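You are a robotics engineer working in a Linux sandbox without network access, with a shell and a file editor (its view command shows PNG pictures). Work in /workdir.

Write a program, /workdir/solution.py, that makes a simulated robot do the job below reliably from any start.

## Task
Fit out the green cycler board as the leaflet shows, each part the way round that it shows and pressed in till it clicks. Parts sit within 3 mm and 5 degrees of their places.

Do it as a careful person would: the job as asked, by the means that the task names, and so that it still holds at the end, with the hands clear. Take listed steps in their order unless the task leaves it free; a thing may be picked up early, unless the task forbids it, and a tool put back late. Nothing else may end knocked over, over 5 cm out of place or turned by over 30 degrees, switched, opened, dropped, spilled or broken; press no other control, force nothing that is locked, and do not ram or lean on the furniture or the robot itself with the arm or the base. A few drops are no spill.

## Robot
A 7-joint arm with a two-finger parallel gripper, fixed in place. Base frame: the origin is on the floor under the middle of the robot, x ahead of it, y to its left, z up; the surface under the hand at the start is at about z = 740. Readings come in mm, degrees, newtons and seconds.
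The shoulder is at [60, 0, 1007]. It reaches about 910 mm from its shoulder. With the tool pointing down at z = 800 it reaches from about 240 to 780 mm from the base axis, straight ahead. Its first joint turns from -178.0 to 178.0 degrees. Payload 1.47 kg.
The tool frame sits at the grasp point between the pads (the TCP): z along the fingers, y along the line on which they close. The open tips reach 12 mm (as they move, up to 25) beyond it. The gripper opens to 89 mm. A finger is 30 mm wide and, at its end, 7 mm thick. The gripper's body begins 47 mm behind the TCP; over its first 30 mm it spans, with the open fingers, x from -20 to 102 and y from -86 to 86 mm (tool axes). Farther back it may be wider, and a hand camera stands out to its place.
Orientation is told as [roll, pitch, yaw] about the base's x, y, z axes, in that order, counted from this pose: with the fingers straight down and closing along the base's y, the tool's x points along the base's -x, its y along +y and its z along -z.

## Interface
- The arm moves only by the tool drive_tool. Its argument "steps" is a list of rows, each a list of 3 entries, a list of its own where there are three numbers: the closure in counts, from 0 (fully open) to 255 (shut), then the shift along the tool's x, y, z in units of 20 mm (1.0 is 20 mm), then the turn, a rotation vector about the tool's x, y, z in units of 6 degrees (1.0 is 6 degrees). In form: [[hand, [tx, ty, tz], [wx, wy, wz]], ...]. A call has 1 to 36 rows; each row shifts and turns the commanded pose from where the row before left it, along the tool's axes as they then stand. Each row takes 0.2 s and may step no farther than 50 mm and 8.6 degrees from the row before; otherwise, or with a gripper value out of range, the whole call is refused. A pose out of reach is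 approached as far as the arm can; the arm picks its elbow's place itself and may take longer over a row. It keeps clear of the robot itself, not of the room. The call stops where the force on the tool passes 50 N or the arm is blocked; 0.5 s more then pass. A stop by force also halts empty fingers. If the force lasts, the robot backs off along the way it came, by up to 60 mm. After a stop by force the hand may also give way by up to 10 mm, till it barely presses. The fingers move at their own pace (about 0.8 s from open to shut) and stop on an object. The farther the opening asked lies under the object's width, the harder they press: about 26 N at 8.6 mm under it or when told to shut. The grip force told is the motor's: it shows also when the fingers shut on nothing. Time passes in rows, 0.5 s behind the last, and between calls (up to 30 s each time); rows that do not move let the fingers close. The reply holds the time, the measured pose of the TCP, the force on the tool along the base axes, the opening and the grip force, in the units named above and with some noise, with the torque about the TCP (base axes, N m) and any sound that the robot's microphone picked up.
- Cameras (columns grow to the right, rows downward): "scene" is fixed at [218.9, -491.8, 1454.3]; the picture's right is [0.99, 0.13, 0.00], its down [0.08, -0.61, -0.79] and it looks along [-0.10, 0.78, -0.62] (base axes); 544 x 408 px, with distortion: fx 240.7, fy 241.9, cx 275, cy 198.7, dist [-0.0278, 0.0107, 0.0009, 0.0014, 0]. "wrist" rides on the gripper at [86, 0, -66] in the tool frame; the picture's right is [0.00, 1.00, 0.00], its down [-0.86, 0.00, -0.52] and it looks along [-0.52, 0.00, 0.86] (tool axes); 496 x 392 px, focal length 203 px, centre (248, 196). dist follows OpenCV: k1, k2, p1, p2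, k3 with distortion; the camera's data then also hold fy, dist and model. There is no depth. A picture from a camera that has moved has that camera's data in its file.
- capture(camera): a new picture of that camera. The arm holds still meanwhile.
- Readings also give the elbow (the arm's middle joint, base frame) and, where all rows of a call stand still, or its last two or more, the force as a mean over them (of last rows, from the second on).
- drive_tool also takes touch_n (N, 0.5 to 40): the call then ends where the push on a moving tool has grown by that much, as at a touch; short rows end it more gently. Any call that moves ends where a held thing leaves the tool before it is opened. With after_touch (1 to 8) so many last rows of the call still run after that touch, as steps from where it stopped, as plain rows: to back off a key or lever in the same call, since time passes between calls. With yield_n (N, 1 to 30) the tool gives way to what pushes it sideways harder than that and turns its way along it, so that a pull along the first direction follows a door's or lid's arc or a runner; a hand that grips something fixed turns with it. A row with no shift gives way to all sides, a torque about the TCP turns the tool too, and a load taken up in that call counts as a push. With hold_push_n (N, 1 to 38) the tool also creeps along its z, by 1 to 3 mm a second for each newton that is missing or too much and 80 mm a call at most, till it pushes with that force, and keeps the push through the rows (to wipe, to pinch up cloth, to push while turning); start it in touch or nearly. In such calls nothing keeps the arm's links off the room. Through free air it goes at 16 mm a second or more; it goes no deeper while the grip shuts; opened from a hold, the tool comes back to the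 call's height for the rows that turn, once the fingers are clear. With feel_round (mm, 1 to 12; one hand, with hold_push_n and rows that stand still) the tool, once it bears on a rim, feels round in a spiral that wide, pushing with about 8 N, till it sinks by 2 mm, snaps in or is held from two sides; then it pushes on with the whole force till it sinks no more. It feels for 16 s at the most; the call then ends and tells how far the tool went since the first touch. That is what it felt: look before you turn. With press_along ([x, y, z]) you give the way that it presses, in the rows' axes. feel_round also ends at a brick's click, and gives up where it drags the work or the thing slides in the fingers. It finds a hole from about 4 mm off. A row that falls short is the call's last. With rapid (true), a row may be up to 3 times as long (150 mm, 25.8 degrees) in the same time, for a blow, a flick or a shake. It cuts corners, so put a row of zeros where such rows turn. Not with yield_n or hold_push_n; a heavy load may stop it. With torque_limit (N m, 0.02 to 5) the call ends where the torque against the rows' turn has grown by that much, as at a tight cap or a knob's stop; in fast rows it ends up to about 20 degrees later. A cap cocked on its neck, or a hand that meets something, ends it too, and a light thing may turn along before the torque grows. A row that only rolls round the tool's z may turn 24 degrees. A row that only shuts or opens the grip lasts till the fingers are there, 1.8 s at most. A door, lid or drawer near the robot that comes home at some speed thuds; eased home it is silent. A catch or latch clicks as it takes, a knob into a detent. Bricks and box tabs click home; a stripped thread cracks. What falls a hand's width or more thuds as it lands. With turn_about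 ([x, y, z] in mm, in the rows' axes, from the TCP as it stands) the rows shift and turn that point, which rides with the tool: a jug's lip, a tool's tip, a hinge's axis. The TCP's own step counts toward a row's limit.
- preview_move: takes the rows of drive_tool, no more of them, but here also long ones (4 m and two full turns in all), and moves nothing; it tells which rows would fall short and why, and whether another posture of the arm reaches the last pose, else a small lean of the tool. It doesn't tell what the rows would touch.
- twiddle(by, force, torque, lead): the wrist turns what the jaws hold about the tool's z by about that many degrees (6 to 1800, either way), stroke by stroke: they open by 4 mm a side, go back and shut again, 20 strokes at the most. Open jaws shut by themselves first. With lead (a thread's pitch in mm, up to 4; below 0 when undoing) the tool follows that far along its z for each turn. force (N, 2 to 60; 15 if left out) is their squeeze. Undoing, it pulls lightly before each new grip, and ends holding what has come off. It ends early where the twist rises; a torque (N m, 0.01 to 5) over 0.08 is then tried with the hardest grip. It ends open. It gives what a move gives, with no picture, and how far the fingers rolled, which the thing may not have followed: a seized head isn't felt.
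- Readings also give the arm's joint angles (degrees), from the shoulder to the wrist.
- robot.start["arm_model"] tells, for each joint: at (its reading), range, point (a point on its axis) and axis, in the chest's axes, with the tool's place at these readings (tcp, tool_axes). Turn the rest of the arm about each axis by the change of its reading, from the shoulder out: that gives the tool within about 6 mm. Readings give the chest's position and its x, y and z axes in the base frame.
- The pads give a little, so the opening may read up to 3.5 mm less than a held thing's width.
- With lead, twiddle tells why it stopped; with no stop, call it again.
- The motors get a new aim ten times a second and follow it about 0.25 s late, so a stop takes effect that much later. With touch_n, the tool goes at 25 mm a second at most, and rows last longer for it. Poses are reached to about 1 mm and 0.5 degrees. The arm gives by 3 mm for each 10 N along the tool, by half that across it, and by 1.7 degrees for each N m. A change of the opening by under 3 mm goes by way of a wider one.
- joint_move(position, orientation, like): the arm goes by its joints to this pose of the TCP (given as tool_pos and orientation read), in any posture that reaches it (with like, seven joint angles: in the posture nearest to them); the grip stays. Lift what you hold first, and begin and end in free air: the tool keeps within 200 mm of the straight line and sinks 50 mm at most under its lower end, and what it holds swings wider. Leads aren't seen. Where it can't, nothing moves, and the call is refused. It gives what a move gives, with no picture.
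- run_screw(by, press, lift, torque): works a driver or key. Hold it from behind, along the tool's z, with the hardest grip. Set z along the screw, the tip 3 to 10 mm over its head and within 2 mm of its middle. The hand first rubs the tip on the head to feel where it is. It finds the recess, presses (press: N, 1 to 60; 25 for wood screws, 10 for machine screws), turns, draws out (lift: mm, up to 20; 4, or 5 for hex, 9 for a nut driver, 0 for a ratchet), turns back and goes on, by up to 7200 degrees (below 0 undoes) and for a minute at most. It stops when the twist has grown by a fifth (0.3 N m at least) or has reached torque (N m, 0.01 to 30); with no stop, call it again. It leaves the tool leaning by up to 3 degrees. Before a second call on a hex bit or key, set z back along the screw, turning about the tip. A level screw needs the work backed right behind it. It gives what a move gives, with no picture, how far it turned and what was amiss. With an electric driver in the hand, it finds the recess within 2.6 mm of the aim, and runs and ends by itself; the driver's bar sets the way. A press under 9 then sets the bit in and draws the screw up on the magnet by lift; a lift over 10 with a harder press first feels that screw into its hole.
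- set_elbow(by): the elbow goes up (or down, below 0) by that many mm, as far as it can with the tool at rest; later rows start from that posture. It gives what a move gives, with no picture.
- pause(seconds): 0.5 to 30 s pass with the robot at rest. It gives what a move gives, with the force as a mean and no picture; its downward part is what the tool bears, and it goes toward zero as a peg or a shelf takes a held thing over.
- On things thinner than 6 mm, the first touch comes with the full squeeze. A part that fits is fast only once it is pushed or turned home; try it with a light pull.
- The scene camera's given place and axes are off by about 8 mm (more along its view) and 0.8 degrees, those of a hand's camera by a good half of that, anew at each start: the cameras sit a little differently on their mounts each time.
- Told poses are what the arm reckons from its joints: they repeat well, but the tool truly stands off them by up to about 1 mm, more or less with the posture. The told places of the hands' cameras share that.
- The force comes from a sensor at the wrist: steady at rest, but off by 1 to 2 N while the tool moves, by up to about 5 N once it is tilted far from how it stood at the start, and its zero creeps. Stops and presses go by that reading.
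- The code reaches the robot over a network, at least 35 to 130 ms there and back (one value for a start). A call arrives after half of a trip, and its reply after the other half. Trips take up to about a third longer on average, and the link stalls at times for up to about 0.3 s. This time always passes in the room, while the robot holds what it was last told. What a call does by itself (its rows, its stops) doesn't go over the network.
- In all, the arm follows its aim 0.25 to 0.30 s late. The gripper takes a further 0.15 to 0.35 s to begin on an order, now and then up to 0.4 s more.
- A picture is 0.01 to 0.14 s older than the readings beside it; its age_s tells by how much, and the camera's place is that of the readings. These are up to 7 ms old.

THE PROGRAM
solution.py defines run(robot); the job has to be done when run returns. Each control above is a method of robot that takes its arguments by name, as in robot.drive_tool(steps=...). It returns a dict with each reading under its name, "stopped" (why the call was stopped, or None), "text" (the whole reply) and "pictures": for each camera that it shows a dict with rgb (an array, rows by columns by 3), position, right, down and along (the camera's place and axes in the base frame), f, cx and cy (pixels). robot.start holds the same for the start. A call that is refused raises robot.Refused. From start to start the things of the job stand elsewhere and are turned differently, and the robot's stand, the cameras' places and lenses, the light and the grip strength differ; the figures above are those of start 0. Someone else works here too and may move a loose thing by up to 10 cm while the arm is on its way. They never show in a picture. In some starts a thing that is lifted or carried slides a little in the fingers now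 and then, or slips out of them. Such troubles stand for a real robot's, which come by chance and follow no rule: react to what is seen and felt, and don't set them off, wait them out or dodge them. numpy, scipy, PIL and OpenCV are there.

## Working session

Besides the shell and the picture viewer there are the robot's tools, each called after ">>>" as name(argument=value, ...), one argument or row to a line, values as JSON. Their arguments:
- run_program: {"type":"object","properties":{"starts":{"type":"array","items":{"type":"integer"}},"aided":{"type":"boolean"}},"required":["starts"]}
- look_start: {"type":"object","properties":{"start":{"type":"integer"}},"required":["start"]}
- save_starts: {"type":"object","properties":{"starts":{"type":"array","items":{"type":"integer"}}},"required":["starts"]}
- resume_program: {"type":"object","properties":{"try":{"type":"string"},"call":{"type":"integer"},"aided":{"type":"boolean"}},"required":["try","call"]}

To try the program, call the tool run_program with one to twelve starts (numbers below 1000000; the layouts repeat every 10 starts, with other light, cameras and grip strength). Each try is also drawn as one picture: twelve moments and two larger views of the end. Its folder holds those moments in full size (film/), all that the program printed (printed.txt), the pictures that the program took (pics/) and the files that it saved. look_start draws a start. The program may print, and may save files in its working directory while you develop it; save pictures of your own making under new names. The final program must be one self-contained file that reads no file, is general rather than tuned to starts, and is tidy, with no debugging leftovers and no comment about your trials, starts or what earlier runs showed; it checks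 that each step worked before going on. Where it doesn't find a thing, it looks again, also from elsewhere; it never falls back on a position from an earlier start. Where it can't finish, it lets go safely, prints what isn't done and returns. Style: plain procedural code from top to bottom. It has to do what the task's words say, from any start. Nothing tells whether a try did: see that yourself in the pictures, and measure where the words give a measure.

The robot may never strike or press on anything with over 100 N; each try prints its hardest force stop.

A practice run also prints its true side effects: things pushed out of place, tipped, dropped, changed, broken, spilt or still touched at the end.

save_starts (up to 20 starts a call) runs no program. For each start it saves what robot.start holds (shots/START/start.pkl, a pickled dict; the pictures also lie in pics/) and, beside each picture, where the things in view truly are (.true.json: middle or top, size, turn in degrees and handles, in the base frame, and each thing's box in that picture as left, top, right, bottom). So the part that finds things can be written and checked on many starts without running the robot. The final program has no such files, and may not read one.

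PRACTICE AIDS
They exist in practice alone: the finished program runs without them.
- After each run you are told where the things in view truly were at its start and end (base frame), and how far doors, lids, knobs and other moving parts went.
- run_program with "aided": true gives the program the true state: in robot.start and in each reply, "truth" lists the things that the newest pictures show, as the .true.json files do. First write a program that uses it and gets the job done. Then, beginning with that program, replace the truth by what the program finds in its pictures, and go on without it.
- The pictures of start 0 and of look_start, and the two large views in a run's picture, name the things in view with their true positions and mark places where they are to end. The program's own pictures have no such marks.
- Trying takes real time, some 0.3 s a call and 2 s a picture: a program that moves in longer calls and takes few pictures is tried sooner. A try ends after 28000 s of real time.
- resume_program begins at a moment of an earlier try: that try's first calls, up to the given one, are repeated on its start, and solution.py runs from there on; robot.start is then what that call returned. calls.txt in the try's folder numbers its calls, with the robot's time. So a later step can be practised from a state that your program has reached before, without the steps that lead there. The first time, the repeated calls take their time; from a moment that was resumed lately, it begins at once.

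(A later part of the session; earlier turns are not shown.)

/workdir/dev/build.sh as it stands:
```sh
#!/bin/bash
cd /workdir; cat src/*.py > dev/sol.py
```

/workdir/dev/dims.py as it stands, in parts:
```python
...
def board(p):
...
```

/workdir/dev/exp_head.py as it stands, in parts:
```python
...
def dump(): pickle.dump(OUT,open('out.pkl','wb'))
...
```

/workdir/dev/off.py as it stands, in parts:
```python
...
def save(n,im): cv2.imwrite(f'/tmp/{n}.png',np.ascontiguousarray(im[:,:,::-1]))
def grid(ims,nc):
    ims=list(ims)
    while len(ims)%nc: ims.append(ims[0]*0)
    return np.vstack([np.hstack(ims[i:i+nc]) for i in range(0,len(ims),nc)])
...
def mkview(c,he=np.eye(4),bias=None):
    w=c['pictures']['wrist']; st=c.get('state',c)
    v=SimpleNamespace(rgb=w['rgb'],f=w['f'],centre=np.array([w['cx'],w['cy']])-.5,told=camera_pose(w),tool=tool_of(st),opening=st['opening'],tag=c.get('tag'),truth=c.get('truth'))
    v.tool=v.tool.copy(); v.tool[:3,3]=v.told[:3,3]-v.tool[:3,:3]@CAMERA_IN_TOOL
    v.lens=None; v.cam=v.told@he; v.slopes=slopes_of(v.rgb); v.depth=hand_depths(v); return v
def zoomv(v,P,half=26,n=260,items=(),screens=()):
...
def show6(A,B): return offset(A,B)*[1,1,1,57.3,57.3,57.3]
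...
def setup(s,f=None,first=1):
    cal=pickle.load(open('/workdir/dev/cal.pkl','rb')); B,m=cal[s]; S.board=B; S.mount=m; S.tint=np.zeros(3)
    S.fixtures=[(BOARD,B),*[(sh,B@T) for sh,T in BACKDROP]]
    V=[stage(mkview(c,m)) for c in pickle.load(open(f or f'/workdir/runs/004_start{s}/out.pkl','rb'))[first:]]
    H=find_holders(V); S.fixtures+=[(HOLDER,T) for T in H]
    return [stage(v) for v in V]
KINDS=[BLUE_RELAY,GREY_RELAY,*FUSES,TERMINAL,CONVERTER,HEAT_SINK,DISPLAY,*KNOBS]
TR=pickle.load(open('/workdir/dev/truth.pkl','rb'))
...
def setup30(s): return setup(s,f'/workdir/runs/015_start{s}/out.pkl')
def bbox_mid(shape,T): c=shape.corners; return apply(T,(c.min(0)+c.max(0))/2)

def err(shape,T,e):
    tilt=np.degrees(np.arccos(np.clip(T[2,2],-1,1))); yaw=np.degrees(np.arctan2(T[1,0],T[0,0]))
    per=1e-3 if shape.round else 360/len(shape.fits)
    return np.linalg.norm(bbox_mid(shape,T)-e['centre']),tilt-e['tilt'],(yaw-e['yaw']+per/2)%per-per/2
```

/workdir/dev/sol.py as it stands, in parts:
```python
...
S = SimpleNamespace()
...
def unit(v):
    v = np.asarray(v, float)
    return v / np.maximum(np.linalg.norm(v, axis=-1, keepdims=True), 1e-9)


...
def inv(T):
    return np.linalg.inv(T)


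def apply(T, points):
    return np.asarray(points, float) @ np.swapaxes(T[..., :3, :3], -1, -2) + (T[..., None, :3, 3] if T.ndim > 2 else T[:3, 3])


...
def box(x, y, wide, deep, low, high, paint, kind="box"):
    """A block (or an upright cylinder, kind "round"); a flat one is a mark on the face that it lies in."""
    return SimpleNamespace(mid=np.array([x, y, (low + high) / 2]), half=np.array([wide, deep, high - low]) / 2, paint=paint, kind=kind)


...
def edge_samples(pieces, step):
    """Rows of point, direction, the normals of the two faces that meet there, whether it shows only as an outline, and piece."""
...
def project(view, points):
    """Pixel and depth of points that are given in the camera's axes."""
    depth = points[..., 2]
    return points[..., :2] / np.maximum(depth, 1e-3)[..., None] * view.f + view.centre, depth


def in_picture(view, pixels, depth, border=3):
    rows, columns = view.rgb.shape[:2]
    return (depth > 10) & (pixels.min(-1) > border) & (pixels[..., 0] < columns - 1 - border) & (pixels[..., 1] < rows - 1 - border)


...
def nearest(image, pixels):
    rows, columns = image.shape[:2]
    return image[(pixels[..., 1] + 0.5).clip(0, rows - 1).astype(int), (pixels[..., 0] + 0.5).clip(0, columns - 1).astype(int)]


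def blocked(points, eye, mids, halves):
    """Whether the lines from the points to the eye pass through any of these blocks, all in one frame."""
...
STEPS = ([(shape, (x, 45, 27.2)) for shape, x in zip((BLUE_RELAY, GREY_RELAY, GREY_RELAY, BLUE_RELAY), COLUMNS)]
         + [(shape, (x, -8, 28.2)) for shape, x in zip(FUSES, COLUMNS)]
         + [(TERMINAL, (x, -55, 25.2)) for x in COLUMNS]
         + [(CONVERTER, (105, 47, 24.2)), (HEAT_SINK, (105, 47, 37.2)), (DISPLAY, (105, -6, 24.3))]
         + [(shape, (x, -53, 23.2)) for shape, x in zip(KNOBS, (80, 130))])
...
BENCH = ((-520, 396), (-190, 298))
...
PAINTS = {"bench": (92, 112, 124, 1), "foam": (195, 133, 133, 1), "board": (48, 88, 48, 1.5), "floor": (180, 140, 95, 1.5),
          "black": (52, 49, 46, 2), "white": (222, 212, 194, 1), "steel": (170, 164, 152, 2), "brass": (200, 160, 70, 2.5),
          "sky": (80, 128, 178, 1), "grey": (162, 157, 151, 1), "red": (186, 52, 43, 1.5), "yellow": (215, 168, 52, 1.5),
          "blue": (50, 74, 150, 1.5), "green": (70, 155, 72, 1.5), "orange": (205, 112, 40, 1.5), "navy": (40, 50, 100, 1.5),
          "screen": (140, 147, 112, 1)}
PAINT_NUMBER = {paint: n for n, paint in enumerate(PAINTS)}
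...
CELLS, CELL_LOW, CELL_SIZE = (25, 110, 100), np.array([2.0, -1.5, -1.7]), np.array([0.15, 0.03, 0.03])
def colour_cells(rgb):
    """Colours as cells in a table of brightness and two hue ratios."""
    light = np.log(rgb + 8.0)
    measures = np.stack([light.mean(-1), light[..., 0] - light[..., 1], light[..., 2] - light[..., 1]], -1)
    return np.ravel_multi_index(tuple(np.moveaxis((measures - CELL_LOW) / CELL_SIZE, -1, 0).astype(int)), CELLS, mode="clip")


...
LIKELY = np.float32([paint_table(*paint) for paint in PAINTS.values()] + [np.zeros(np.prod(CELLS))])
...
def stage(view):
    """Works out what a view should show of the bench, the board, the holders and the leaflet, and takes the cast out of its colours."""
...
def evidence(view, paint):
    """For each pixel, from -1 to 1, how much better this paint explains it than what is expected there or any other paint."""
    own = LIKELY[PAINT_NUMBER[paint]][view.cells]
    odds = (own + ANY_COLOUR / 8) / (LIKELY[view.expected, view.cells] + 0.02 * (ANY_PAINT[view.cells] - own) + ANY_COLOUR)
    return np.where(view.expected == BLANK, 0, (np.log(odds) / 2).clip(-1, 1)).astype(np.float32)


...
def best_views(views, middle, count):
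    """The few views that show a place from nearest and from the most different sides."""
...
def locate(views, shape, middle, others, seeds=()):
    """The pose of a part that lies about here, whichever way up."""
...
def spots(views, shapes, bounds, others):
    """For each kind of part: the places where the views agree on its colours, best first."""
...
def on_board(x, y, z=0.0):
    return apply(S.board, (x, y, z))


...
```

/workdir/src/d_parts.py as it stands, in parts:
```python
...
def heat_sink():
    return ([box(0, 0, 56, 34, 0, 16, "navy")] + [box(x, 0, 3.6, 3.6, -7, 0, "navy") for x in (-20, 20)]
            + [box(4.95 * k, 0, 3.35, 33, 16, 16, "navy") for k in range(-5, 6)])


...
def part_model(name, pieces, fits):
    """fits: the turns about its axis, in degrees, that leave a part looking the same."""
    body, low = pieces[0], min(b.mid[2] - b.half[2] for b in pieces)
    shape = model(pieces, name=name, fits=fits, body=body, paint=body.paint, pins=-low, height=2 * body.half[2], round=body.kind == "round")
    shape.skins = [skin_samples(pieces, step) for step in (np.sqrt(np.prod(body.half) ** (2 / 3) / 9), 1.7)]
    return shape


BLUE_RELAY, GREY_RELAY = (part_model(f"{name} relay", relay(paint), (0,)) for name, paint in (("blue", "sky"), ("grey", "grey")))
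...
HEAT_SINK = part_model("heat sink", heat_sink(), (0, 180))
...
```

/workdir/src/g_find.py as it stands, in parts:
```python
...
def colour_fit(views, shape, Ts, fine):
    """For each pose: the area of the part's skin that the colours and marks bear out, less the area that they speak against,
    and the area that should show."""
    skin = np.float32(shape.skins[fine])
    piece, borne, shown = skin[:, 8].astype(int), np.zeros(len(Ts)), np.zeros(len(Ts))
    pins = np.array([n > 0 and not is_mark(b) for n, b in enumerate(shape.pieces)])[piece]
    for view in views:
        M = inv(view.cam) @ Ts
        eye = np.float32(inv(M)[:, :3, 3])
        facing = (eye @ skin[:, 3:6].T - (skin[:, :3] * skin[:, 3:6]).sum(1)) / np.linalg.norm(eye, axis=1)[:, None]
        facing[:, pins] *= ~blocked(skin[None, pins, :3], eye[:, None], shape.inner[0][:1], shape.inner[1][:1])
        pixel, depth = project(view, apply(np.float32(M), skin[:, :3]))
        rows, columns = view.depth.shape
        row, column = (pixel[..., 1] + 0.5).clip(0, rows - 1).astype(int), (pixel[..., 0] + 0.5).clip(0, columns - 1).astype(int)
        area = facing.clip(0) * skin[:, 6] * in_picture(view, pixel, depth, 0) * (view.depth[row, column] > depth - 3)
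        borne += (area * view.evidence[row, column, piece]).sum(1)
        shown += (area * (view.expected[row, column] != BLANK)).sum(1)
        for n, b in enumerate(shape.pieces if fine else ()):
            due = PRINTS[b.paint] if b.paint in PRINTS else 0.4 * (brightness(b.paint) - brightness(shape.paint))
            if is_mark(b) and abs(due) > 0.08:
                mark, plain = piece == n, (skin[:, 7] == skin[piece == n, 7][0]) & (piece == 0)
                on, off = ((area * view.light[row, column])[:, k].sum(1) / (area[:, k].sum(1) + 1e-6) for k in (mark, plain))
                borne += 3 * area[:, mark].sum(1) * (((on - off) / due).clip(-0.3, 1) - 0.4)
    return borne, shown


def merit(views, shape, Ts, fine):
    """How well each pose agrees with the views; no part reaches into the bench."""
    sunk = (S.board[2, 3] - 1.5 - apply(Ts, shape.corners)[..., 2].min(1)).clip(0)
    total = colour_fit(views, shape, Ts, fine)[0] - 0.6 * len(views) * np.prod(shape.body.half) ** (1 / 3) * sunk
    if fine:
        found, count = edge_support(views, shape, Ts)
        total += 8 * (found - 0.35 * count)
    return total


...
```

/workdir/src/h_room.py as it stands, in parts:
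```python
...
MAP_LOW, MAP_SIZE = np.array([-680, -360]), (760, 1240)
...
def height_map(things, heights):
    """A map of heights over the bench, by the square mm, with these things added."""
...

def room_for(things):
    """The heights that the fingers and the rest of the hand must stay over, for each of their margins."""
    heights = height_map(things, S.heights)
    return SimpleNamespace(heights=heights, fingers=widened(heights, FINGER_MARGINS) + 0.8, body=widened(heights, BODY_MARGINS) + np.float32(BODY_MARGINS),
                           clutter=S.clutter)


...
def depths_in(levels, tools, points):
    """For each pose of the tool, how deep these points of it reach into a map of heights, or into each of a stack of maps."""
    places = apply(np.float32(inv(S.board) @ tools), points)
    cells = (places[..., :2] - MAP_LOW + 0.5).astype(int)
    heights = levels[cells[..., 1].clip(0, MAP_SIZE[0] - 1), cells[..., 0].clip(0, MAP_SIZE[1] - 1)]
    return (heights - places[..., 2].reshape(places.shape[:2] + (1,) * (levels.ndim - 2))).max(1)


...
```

```bash
cd /workdir; cat > /tmp/t.py <<'E'
import sys; sys.path.insert(0,'dev')
from off import *
out=[]
for s in map(int,sys.argv[2:]):
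    V=setup30(s)
    R=list(spots(V,KINDS,BENCH,[]))
    for sh,r in zip(KINDS,R):
        n=sum(k is sh for k,_ in STEPS)
        for k,(a,p) in enumerate(r[:n+6]):
            f=locate(best_views(V,p,5),sh,p,[]); m=bbox_mid(sh,f.pose)
            near=min(TR[s%10],key=lambda e:np.linalg.norm(m-e['centre'])); d=np.linalg.norm(m-near['centre'])
            out.append(dict(s=s,name=sh.name,k=k,a=a,c=f.colour,e=f.edges,l=f.lead,on=near['name'] if d<25 else None,true=d<12 and near['name'].startswith(sh.name),err=err(sh,f.pose,near),tilt=near.get('tilt'),p=apply(inv(S.board),m),T=f.pose))
pickle.dump(out,open(sys.argv[1],'wb'))
E
(OMP_NUM_THREADS=1 python /tmp/t.py /tmp/o1 30 31 32 33 34 & OMP_NUM_THREADS=1 python /tmp/t.py /tmp/o2 35 36 37 38 39; wait); cat > /tmp/t2.py <<'E'
import pickle,numpy as np
O=pickle.load(open('/tmp/o1','rb'))+pickle.load(open('/tmp/o2','rb'))
f=lambda o:f"{o['s']} {o['name'][:10]} k{o['k']} a{o['a']:.2f} c{o['c']:.2f} e{o['e']:.2f} l{o['l']:.2f} {o['p'].round().astype(int)}"
print('true',sum(o['true'] for o in O))
for o in O:
    if o['true'] and (o['err'][0]>4.5 or abs(o['err'][1])>5 or (abs(o['err'][2])>5 and o['tilt']<80) or o['e']<.55 or o['c']<.35 or o['k']>3): print('T',f(o),np.round(o['err']))
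for o in O:
    if not o['true'] and o['e']+o['c']/2>.72: print('F',f(o),o['on'])
E
python /tmp/t2.py
```

```text
Traceback (most recent call last):
  File "/tmp/t.py", line 12, in <module>
    out.append(dict(s=s,name=sh.name,k=k,a=a,c=f.colour,e=f.edges,l=f.lead,on=near['name'] if d<25 else None,true=d<12 and near['name'].startswith(sh.name),err=err(sh,f.pose,near),tilt=near.get('tilt'),p=apply(inv(S.board),m),T=f.pose))
                                                                                                                                                                ~~~^^^^^^^^^^^^^^^^
  File "/workdir/dev/off.py", line 49, in err
    return np.linalg.norm(bbox_mid(shape,T)-e['centre']),tilt-e['tilt'],(yaw-e['yaw']+per/2)%per-per/2
                                                              ~^^^^^^^^
KeyError: 'tilt'
Traceback (most recent call last):
  File "/tmp/t2.py", line 2, in <module>
    O=pickle.load(open('/tmp/o1','rb'))+pickle.load(open('/tmp/o2','rb'))
      ~~~~~~~~~~~^^^^^^^^^^^^^^^^^^^^^^
_pickle.UnpicklingError: invalid load key, '3'.
```

```bash
cd /workdir; sed -i "s/tilt-e\['tilt'\],(yaw-e\['yaw'\]/tilt-e.get('tilt',0),(yaw-e.get('yaw',0)/" dev/off.py; (OMP_NUM_THREADS=1 python /tmp/t.py /tmp/o1 30 31 32 33 34 & OMP_NUM_THREADS=1 python /tmp/t.py /tmp/o2 35 36 37 38 39; wait); python /tmp/t2.py
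```

```text
true 166
T 30 terminal b k1 a0.38 c0.73 e0.52 l0.09 [285 209  13] [ 2. 14.  0.]
T 30 heat sink k0 a0.18 c0.41 e0.53 l0.21 [180 -11   9] [ 3.  7. -1.]
T 30 red knob k0 a0.33 c0.34 e0.76 l0.36 [ -1 -49  24] [ 1.  2. -0.]
T 31 heat sink k0 a0.19 c0.34 e0.59 l0.34 [274 174  10] [4. 2. 1.]
T 32 terminal b k3 a0.18 c0.33 e0.38 l0.08 [374 -58  19] [  6. 171.  10.]
T 32 heat sink k0 a0.16 c0.25 e0.51 l0.13 [289 160  11] [4. 2. 0.]
T 32 red knob k0 a0.27 c0.09 e0.77 l0.30 [ 96 -39  24] [1. 0. 0.]
T 33 white knob k5 a0.20 c0.90 e0.92 l0.38 [ 261 -165    9] [1. 1. 0.]
T 34 terminal b k1 a0.48 c0.55 e0.50 l0.10 [179  51  11] [ 1.  1. 81.]
T 34 terminal b k2 a0.40 c0.50 e0.48 l0.06 [ 122 -115   13] [2. 3. 2.]
T 34 converter k1 a0.44 c0.69 e0.62 l0.02 [278 220  18] [  8. 177. 179.]
T 34 heat sink k0 a0.30 c0.57 e0.49 l0.14 [277 108  14] [2. 3. 0.]
T 34 display k1 a0.16 c0.78 e0.57 l0.19 [ 375 -124   10] [ 1. -6. -0.]
T 35 terminal b k2 a0.27 c0.28 e0.33 l0.07 [ 321 -155   18] [  5. 159. 160.]
T 35 heat sink k0 a0.16 c0.37 e0.49 l0.12 [295 166  10] [3. 4. 1.]
T 36 red fuse k2 a0.26 c0.75 e0.55 l0.44 [-358 -157    5] [ 1. -4.  1.]
T 36 terminal b k1 a0.45 c0.54 e0.55 l0.02 [ 151 -121   14] [1. 1. 2.]
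T 36 terminal b k3 a0.22 c0.41 e0.38 l0.02 [ 385 -100   19] [  6. 136. 180.]
T 37 blue relay k1 a0.39 c0.72 e0.45 l0.11 [-390  -81   22] [  8.  81. 178.]
T 37 terminal b k0 a0.46 c0.60 e0.31 l0.05 [183   7  18] [  4. 102. 180.]
T 38 grey relay k1 a0.44 c0.70 e0.54 l0.17 [-178    5   18] [ 1.  1. -1.]
T 38 terminal b k0 a0.41 c0.71 e0.44 l0.07 [373 194  20] [   8.  177. -180.]
T 38 terminal b k1 a0.29 c0.49 e0.24 l0.01 [ 276 -175   21] [  8. 130. -95.]
T 38 terminal b k2 a0.26 c0.45 e0.25 l0.01 [ 358 -174   18] [  5. 121. -94.]
T 38 terminal b k3 a0.25 c0.53 e0.54 l0.32 [377  28  13] [ 1.  1. -0.]
T 38 heat sink k0 a0.24 c0.39 e0.47 l0.06 [316  55  20] [ 2. 29.  1.]
T 38 red knob k0 a0.41 c0.44 e0.40 l0.12 [147  75  25] [ 1. 15. -0.]
T 39 heat sink k0 a0.21 c0.38 e0.46 l0.13 [271 122  15] [ 2.  2. -0.]
T 39 red knob k0 a0.28 c0.17 e0.46 l0.04 [ 98 -41  26] [ 3. 18. -0.]
F 32 red fuse k1 a0.27 c0.49 e0.51 l0.14 [-522  -12    5] None
F 32 converter k3 a0.26 c0.87 e0.36 l0.02 [-451  236   27] None
F 32 white knob k4 a0.29 c0.98 e0.25 l0.02 [-465  237   10] None
F 34 red fuse k1 a0.27 c0.55 e0.51 l0.04 [-523  -14    3] None
F 34 white knob k2 a0.44 c0.98 e0.27 l0.02 [276 228  14] converter module
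F 35 red fuse k2 a0.25 c0.57 e0.48 l0.01 [-524  -16    2] None
F 36 red fuse k1 a0.34 c0.51 e0.49 l0.02 [-522  -14    4] None
F 36 heat sink k0 a0.37 c0.68 e0.49 l0.11 [282 186  10] None
F 37 red fuse k1 a0.24 c0.55 e0.49 l0.11 [-522  -13    4] None
F 37 heat sink k0 a0.18 c0.46 e0.54 l0.19 [373 -71  14] None
F 37 white knob k6 a0.25 c0.93 e0.28 l0.01 [-462  236    6] None
F 39 red fuse k1 a0.26 c0.57 e0.47 l0.11 [-523  -15    3] None
F 39 white knob k4 a0.33 c0.99 e0.23 l0.04 [-467  238    8] None
```

```bash
cd /workdir; cat > /tmp/t3.py <<'E'
import sys; sys.path.insert(0,'dev')
from off import *
O=pickle.load(open('/tmp/o1','rb'))+pickle.load(open('/tmp/o2','rb'))
ims=[];last=None
for s,name,k in ((38,'terminal block',0),(38,'terminal block',1),(37,'terminal block',0),(37,'blue relay',1),(38,'heat sink',0),(34,'converter',1)):
    o=[o for o in O if (o['s'],o['name'],o['k'])==(s,name,k)][0]
    if s!=last: V=setup30(s); last=s
    sh=[x for x in KINDS if x.name==name][0]; P=bbox_mid(sh,o['T'])
    W=best_views(V,P,5); row=[]
    for v in W[:4]:
        row.append(zoomv(v,P,np.linalg.norm(sh.body.half)*1.6,150,[(sh,o['T'])]))
        e=evidence(v,sh.paint); w=SimpleNamespace(**vars(v)); w.rgb=np.dstack([(e*127+128)]*3).astype('u1'); row.append(zoomv(w,P,np.linalg.norm(sh.body.half)*1.6,150))
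    while len(row)<8: row.append(row[0]*0)
    ims+=row; print(s,name,[int(np.linalg.norm(v.cam[:3,3]-P)) for v in W])
save('a',grid(ims,8))
E
python /tmp/t3.py
```

```text
38 terminal block [195, 214, 261, 540, 445]
38 terminal block [201, 330, 430, 423, 285]
37 terminal block [206, 263, 263, 265, 308]
37 blue relay [203, 218, 249, 379]
38 heat sink [206, 237, 246, 263, 316]
34 converter [219, 227, 297, 389, 440]
```

View /tmp/a.png

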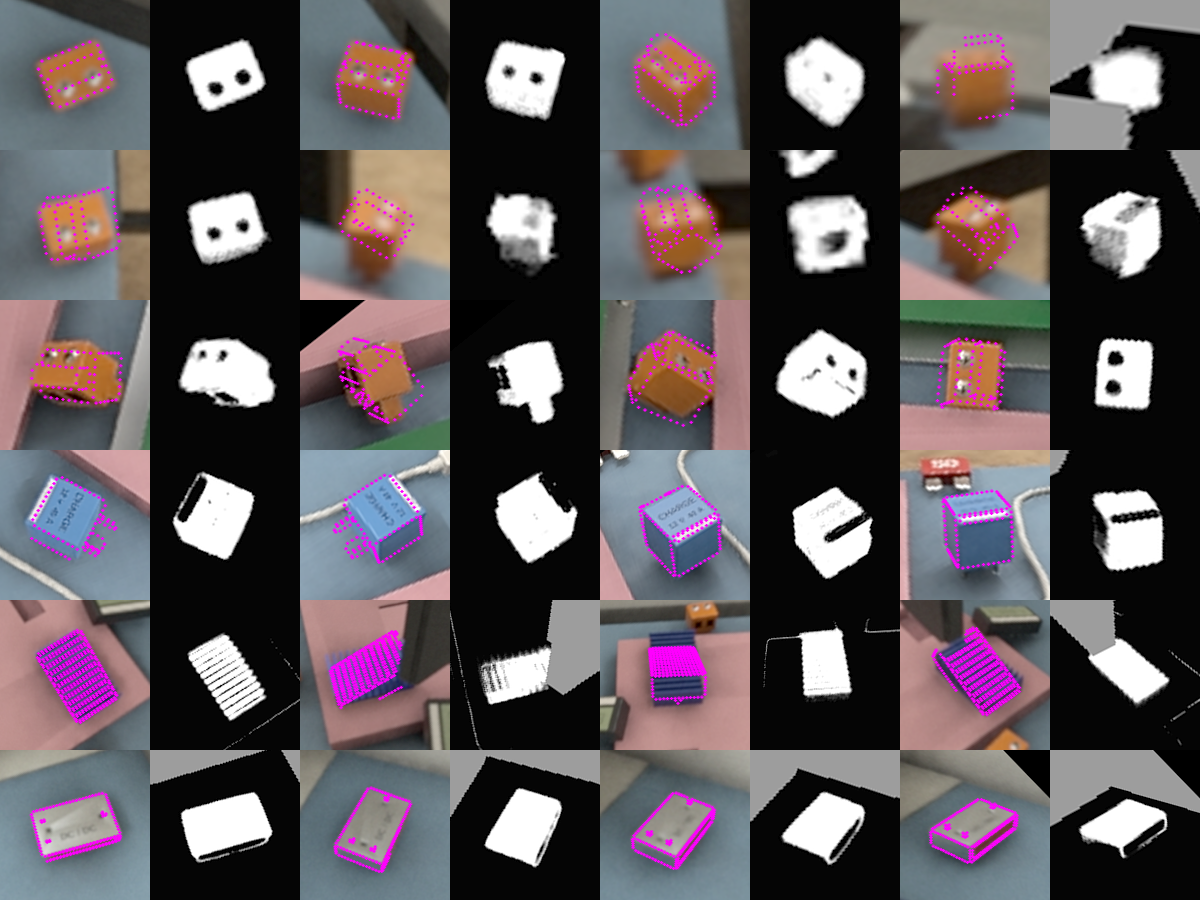

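```bash
cd /workdir; python - <<'E'
p='src/g_find.py'; s=open(p).read()
s=s.replace('''        facing[:, pins] *= ~blocked(skin[None, pins, :3], eye[:, None], shape.inner[0][:1], shape.inner[1][:1])
''','''        facing[:, pins] *= ~blocked(2 * skin[None, pins, :3] - eye[:, None], eye[:, None], shape.inner[0][:1], shape.inner[1][:1])
''')
s=s.replace('''def merit(views, shape, Ts, fine):
    """How well each pose agrees with the views; no part reaches into the bench."""
    sunk = (S.board[2, 3] - 1.5 - apply(Ts, shape.corners)[..., 2].min(1)).clip(0)
    total = colour_fit(views, shape, Ts, fine)[0] - 0.6 * len(views) * np.prod(shape.body.half) ** (1 / 3) * sunk
''','''def unsupported(shape, Ts):
    """By how much a part at each pose would float in the air, or reach into the bench and what stands on it."""
    floats = -depths_in(S.ground_high, Ts, shape.rim)
    sinks = np.maximum(depths_in(S.ground_low, Ts, shape.rim[shape.rim[:, 2] >= 0]), S.board[2, 3] - apply(Ts, shape.corners)[..., 2].min(1))
    return (floats - 1.5).clip(0, 10) + (sinks - 1.5).clip(0)


def merit(views, shape, Ts, fine):
    """How well each pose agrees with the views, for a part that rests on something unless the views show it in the hand."""
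    total = colour_fit(views, shape, Ts, fine)[0]
    if not S.held:
        total -= 1.0 * len(views) * np.prod(shape.body.half) ** (1 / 3) * unsupported(shape, Ts)
''')
open(p,'w').write(s)
p='src/d_parts.py'; s=open(p).read()
s=s.replace("[box(4.95 * k, 0, 3.35, 33, 16, 16, \"navy\") for k in range(-5, 6)]","[box(4.95 * (k + 0.5), 0, 1.6, 6, 16, 16, \"navy\") for k in range(-5, 5)]")
s=s.replace('''    return shape

''','''    edges = edge_samples(shape.solids, 6)
    shape.rim = np.float32(edges[edges[:, 12] == 0, :3])
    return shape

''',1)
open(p,'w').write(s)
p='src/h_room.py'; s=open(p).read()
s=s.replace('''def room_for(''','''def lay_ground():
    """Maps the things that stay where they are."""
    S.heights = height_map(S.fixtures + S.fitted, np.zeros(MAP_SIZE, np.float32))
    S.ground_high, S.ground_low = (spread_out(S.heights, np.ones((5, 5), np.uint8)) for spread_out in (cv2.dilate, cv2.erode))


def room_for(''')
open(p,'w').write(s)
p='dev/off.py'; s=open(p).read()
s=s.replace("for T in H]\n","for T in H]; S.fitted=[]; S.held=None; lay_ground()\n")
open(p,'w').write(s)
E
dev/build.sh; (OMP_NUM_THREADS=1 python /tmp/t.py /tmp/o1 30 31 32 33 34 & OMP_NUM_THREADS=1 python /tmp/t.py /tmp/o2 35 36 37 38 39; wait); python /tmp/t2.py | grep -v 'red fuse.*None'
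cat > /tmp/t3.py <<'E'
import sys; sys.path.insert(0,'dev')
from off import *
V=setup30(37); B,m=pickle.load(open('dev/cal.pkl','rb'))[7]; S.mount=m; print(show6(S.board,B))
W=[stage(mkview(c,m)) for c in pickle.load(open('runs/005_start7/out.pkl','rb')) if c.get('tag')==4]
P=on_board(373,-71,14); f=locate(W,HEAT_SINK,P,[]); print(f.colour,f.edges,f.lead,inv(S.board)@f.pose)
save('a',grid([zoomv(v,P,42,330,[(HEAT_SINK,f.pose)]) for v in W[:4]],4))
E
python /tmp/t3.py
```

```text
true 167
T 30 green fuse k0 a0.29 c0.75 e0.60 l0.09 [-389  -97    6] [ 2.  8. -2.]
T 30 terminal b k1 a0.38 c0.54 e0.42 l0.00 [287 209  16] [  4. 142. -88.]
T 30 red knob k0 a0.33 c0.33 e0.77 l0.28 [ -1 -49  24] [ 1.  2. -0.]
T 31 terminal b k1 a0.42 c0.44 e0.33 l0.04 [  -7 -168   17] [  4. 146. 179.]
T 31 heat sink k0 a0.19 c0.39 e0.52 l0.06 [272 175  12] [ 2.  8. -0.]
T 31 white knob k3 a0.29 c0.16 e0.63 l0.02 [332 -89  26] [ 3.  6. -0.]
T 32 blue relay k0 a0.32 c0.69 e0.35 l0.09 [-391  -97   22] [   8.   81. -171.]
T 32 terminal b k2 a0.27 c0.39 e0.35 l0.01 [ 136 -148   18] [   5.  143. -176.]
T 32 heat sink k0 a0.16 c0.30 e0.46 l0.02 [290 160  11] [3. 0. 1.]
T 32 red knob k0 a0.27 c0.10 e0.75 l0.31 [ 96 -39  24] [1. 1. 0.]
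T 33 blue relay k1 a0.31 c0.43 e0.24 l0.00 [-254 -171   25] [  8. 153.  -8.]
T 33 white knob k5 a0.20 c0.89 e0.92 l0.33 [ 261 -165    9] [1. 1. 0.]
T 34 blue relay k0 a0.42 c0.69 e0.30 l0.00 [-438  -87   26] [  8. 164.  -2.]
T 34 terminal b k1 a0.48 c0.55 e0.27 l0.01 [179  51  16] [  5.  33. 163.]
T 34 terminal b k2 a0.40 c0.50 e0.51 l0.34 [ 122 -115   13] [2. 2. 0.]
T 34 converter k1 a0.44 c0.72 e0.63 l0.02 [278 220  18] [  8. 177. 179.]
T 34 heat sink k0 a0.30 c0.56 e0.49 l0.01 [277 108  13] [ 2.  3. -0.]
T 34 display k1 a0.16 c0.79 e0.58 l0.27 [ 375 -124   10] [ 1. -7.  0.]
T 34 red knob k0 a0.47 c0.84 e0.54 l0.15 [219 -22  25] [ 1.  2. -0.]
T 35 terminal b k2 a0.27 c0.18 e0.67 l0.11 [ 320 -155   13] [ 1.  1. -0.]
T 35 terminal b k3 a0.21 c0.35 e0.46 l0.10 [386 -57  13] [ 3. 20. -2.]
T 35 heat sink k0 a0.16 c0.38 e0.48 l0.00 [294 166   9] [3. 6. 1.]
T 36 blue relay k0 a0.34 c0.55 e0.26 l0.01 [-362  145   22] [  4. 165.  94.]
T 36 red fuse k2 a0.26 c0.76 e0.54 l0.22 [-358 -157    5] [ 1. -1.  1.]
T 36 terminal b k1 a0.45 c0.54 e0.55 l0.30 [ 151 -121   14] [1. 1. 2.]
T 36 terminal b k3 a0.22 c0.34 e0.53 l0.28 [383 -99  14] [1. 2. 0.]
T 37 blue relay k1 a0.39 c0.73 e0.44 l0.02 [-390  -82   21] [  8.  80. 177.]
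T 38 grey relay k1 a0.44 c0.69 e0.54 l0.16 [-178    5   18] [ 1.  1. -1.]
T 38 terminal b k1 a0.29 c0.47 e0.50 l0.30 [ 277 -176   14] [2. 6. 1.]
T 38 terminal b k2 a0.26 c0.39 e0.26 l0.06 [ 357 -173   17] [  4. 107. -90.]
T 38 terminal b k3 a0.25 c0.53 e0.54 l0.44 [377  28  13] [ 1.  1. -0.]
T 38 converter k0 a0.43 c0.79 e0.41 l0.12 [ 148 -113   20] [ 10. 169. 179.]
T 38 heat sink k0 a0.24 c0.31 e0.45 l0.01 [318  55  29] [  9. 177.   0.]
T 39 heat sink k0 a0.21 c0.41 e0.41 l0.01 [270 123  21] [  6. 148.   1.]
T 39 red knob k0 a0.28 c0.17 e0.73 l0.24 [ 98 -40  24] [1. 1. 0.]
F 31 converter k2 a0.33 c0.82 e0.32 l0.04 [-457  236   27] None
F 32 converter k3 a0.26 c0.98 e0.27 l0.01 [-453  238   28] None
F 32 white knob k4 a0.29 c0.98 e0.29 l0.01 [-463  235   12] None
F 34 white knob k2 a0.44 c0.97 e0.26 l0.00 [276 241  11] converter module
F 36 converter k2 a0.28 c0.95 e0.25 l0.00 [-460  242   27] None
F 36 heat sink k0 a0.37 c0.69 e0.47 l0.01 [283 186  17] None
F 37 converter k2 a0.32 c0.93 e0.27 l0.02 [-470  240   17] None
[ 0.06  1.28  0.19  0.    0.   -0.15]
-0.01797841074806107 0.25097339348049896 0.04899843434004741 [[ -0.05   0.88   0.47 370.76]
 [ -1.    -0.05  -0.01 -71.51]
 [  0.01  -0.47   0.88   7.36]
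 [  0.     0.     0.     1.  ]]
```

View /tmp/a.png

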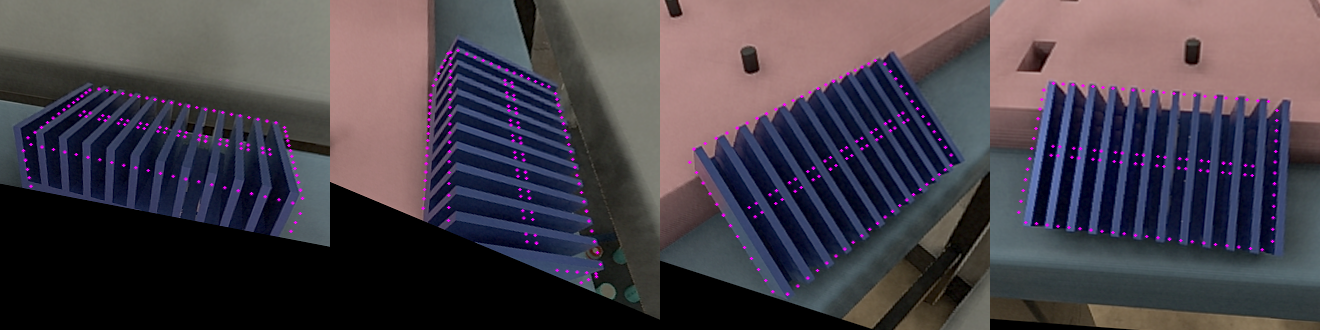

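```bash
cd /workdir; cat > /tmp/t3.py <<'E'
import sys; sys.path.insert(0,'dev')
from off import *
O=pickle.load(open('/tmp/o1','rb'))+pickle.load(open('/tmp/o2','rb'))
acc={}
for s in (31,33,35,37,38):
    V=setup30(s)
    for o in O:
        if o['s']==s and o['true'] and o['err'][0]<3.5 and abs(o['err'][1])<9:
            sh=[x for x in KINDS if x.name==o['name']][0]; P=bbox_mid(sh,o['T'])
            for v in best_views(V,P,3):
                sk=sh.skins[1]; M=inv(v.cam)@o['T']; eye=inv(M)[:3,3]
                k=(sk[:,8]==0)&((unit(eye-sk[:,:3])*sk[:,3:6]).sum(1)>.4)&(np.sort(sh.body.half-np.abs(sk[:,:3]-sh.body.mid),1)[:,1]>2)
                px,d=project(v,apply(M,sk[k,:3])); ok=in_picture(v,px,d)&(nearest(v.depth,px)>d-3)
                acc.setdefault(sh.paint,[]).append(nearest(v.colours,px[ok]))
for p,a in acc.items():
    a=np.vstack(a); L=np.log(a+8).mean(1); qs=np.percentile(L,[2,10,30,60,85,98]); print(p,PAINTS[p][:3],end=' ')
    for lo,hi in zip(qs[:-1],qs[1:]):
        c=np.median(a[(L>=lo)&(L<hi)],0); cell=colour_cells(a[(L>=lo)&(L<hi)]); print(c.round().astype(int),'%.1f'%np.median(np.log10(LIKELY[PAINT_NUMBER[p]][cell]+1e-9)),end=' ')
    print()
E
python /tmp/t3.py
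```

```text
sky (80, 128, 178) [27 48 71] -4.3 [35 57 84] -3.9 [ 58  91 129] -2.4 [ 76 118 164] -1.9 [102 135 176] -2.9 
grey (162, 157, 151) [65 64 63] -2.8 [79 75 74] -2.3 [112 109 105] -2.0 [157 153 147] -1.4 [171 168 162] -1.6 
red (186, 52, 43) [57 18 17] -5.4 [108  30  28] -3.4 [183  53  44] -2.4 [188  65  57] -2.9 [194 109 103] -3.8 
yellow (215, 168, 52) [63 50 17] -6.2 [196 152  33] -5.1 [206 162  45] -2.6 [206 167  71] -3.0 [207 175 113] -4.0 
blue (50, 74, 150) [19 32 57] -5.0 [ 50  79 136] -4.0 [ 56  86 147] -4.1 [ 70  97 154] -4.2 [100 114 164] -4.4 
green (70, 155, 72) [24 53 29] -5.0 [ 66 117  64] -3.6 [ 75 147  74] -2.5 [ 87 158  84] -3.1 [125 173 119] -3.9 
orange (205, 112, 40) [77 38 15] -5.3 [102  53  21] -3.7 [191 103  38] -2.7 [204 116  55] -2.8 [210 129  77] -3.2 
steel (170, 164, 152) [70 74 74] -5.0 [130 119 109] -2.6 [154 148 137] -2.0 [181 177 169] -2.2 [215 212 206] -2.6 
navy (40, 50, 100) [ 5  9 39] -9.0 [11 17 49] -5.8 [20 28 61] -3.5 [39 48 83] -2.8 [ 52  61 100] -2.8 
black (52, 49, 46) [17 17 17] -3.7 [18 20 21] -4.4 [40 38 34] -3.5 [77 76 59] -4.3 [122 117 103] -4.3 
white (222, 212, 194) [69 69 66] -4.0 [107  95  87] -3.8 [202 192 176] -1.7 [231 221 202] -1.4 [242 234 215] -1.8 
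```

```bash
cd /workdir; cat >> /tmp/t3.py <<'E'
pickle.dump({p:np.vstack(a) for p,a in acc.items()},open('/tmp/cols.pkl','wb'))
E
python /tmp/t3.py >/dev/null; cat > /tmp/t4.py <<'E'
import sys; sys.path.insert(0,'dev')
from off import *
A=pickle.load(open('/tmp/cols.pkl','rb'))
def table(red,green,blue,stray,dark=-3,toe=14,sat=0.0,sheen0=-4.8):
    rng = np.random.default_rng(0)
    level=np.where(rng.random(30000) < 0.5, rng.normal(0, 0.3, 30000), rng.uniform(dark, 0, 30000))[:,None]
    sheen = np.exp(rng.normal(sheen0, 1.4, (30000, 1))) - 0.008
    own=((np.array([red, green, blue])+toe)/(255+toe))**2.4
    lit=np.exp(level)*(own+sheen)*(own/own.max())**(sat*rng.random((30000,1))*(-level).clip(0))
    rgb=((255+toe)*lit.clip(0,1)**(1/2.4)-toe).clip(0)
    counts = np.bincount(colour_cells(rgb), minlength=np.prod(CELLS)).reshape(CELLS) / 30000
    return sum(share * ndimage.gaussian_filter(counts, (0.6, wide * stray, wide * stray)) for share, wide in ((0.85, 0.9), (0.15, 2))).ravel()
P=dict(PAINTS); P['blue']=(53,83,146,1.5); P['yellow']=(208,162,42,1.5); P['navy']=(40,50,92,2); P['sky']=(77,119,166,1.2); P['green']=(74,150,74,1.5); P['orange']=(200,108,42,1.5)
print(list(A))
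print('old',np.array([np.mean(LIKELY[PAINT_NUMBER[p]][colour_cells(a)]>6e-5) for p,a in A.items()]))
for kw in (dict(toe=0),dict(toe=6),dict(toe=14),dict(toe=6,sat=.15),dict(toe=6,dark=-3.6),dict(toe=10,dark=-3.4,sat=.1)):
    print(kw,np.array([np.mean(table(*P[p],**kw)[colour_cells(a)]>6e-5) for p,a in A.items()]))
E
python /tmp/t4.py
```

```text
['sky', 'grey', 'red', 'yellow', 'blue', 'green', 'orange', 'steel', 'navy', 'black', 'white']
old [0.81 0.95 0.8  0.63 0.57 0.77 0.86 0.89 0.63 0.54 0.84]
{'toe': 0} [0.85 0.95 0.82 0.85 0.89 0.8  0.89 0.89 0.64 0.56 0.88]
{'toe': 6} [0.89 0.96 0.83 0.84 0.89 0.81 0.9  0.89 0.68 0.56 0.87]
{'toe': 14} [0.91 0.96 0.83 0.82 0.88 0.8  0.91 0.89 0.71 0.52 0.88]
{'toe': 6, 'sat': 0.15} [0.92 0.96 0.83 0.82 0.88 0.8  0.92 0.89 0.75 0.54 0.87]
{'toe': 6, 'dark': -3.6} [0.87 0.96 0.84 0.86 0.89 0.81 0.9  0.89 0.67 0.55 0.87]
{'toe': 10, 'dark': -3.4, 'sat': 0.1} [0.92 0.96 0.83 0.82 0.88 0.8  0.92 0.89 0.74 0.52 0.87]
```

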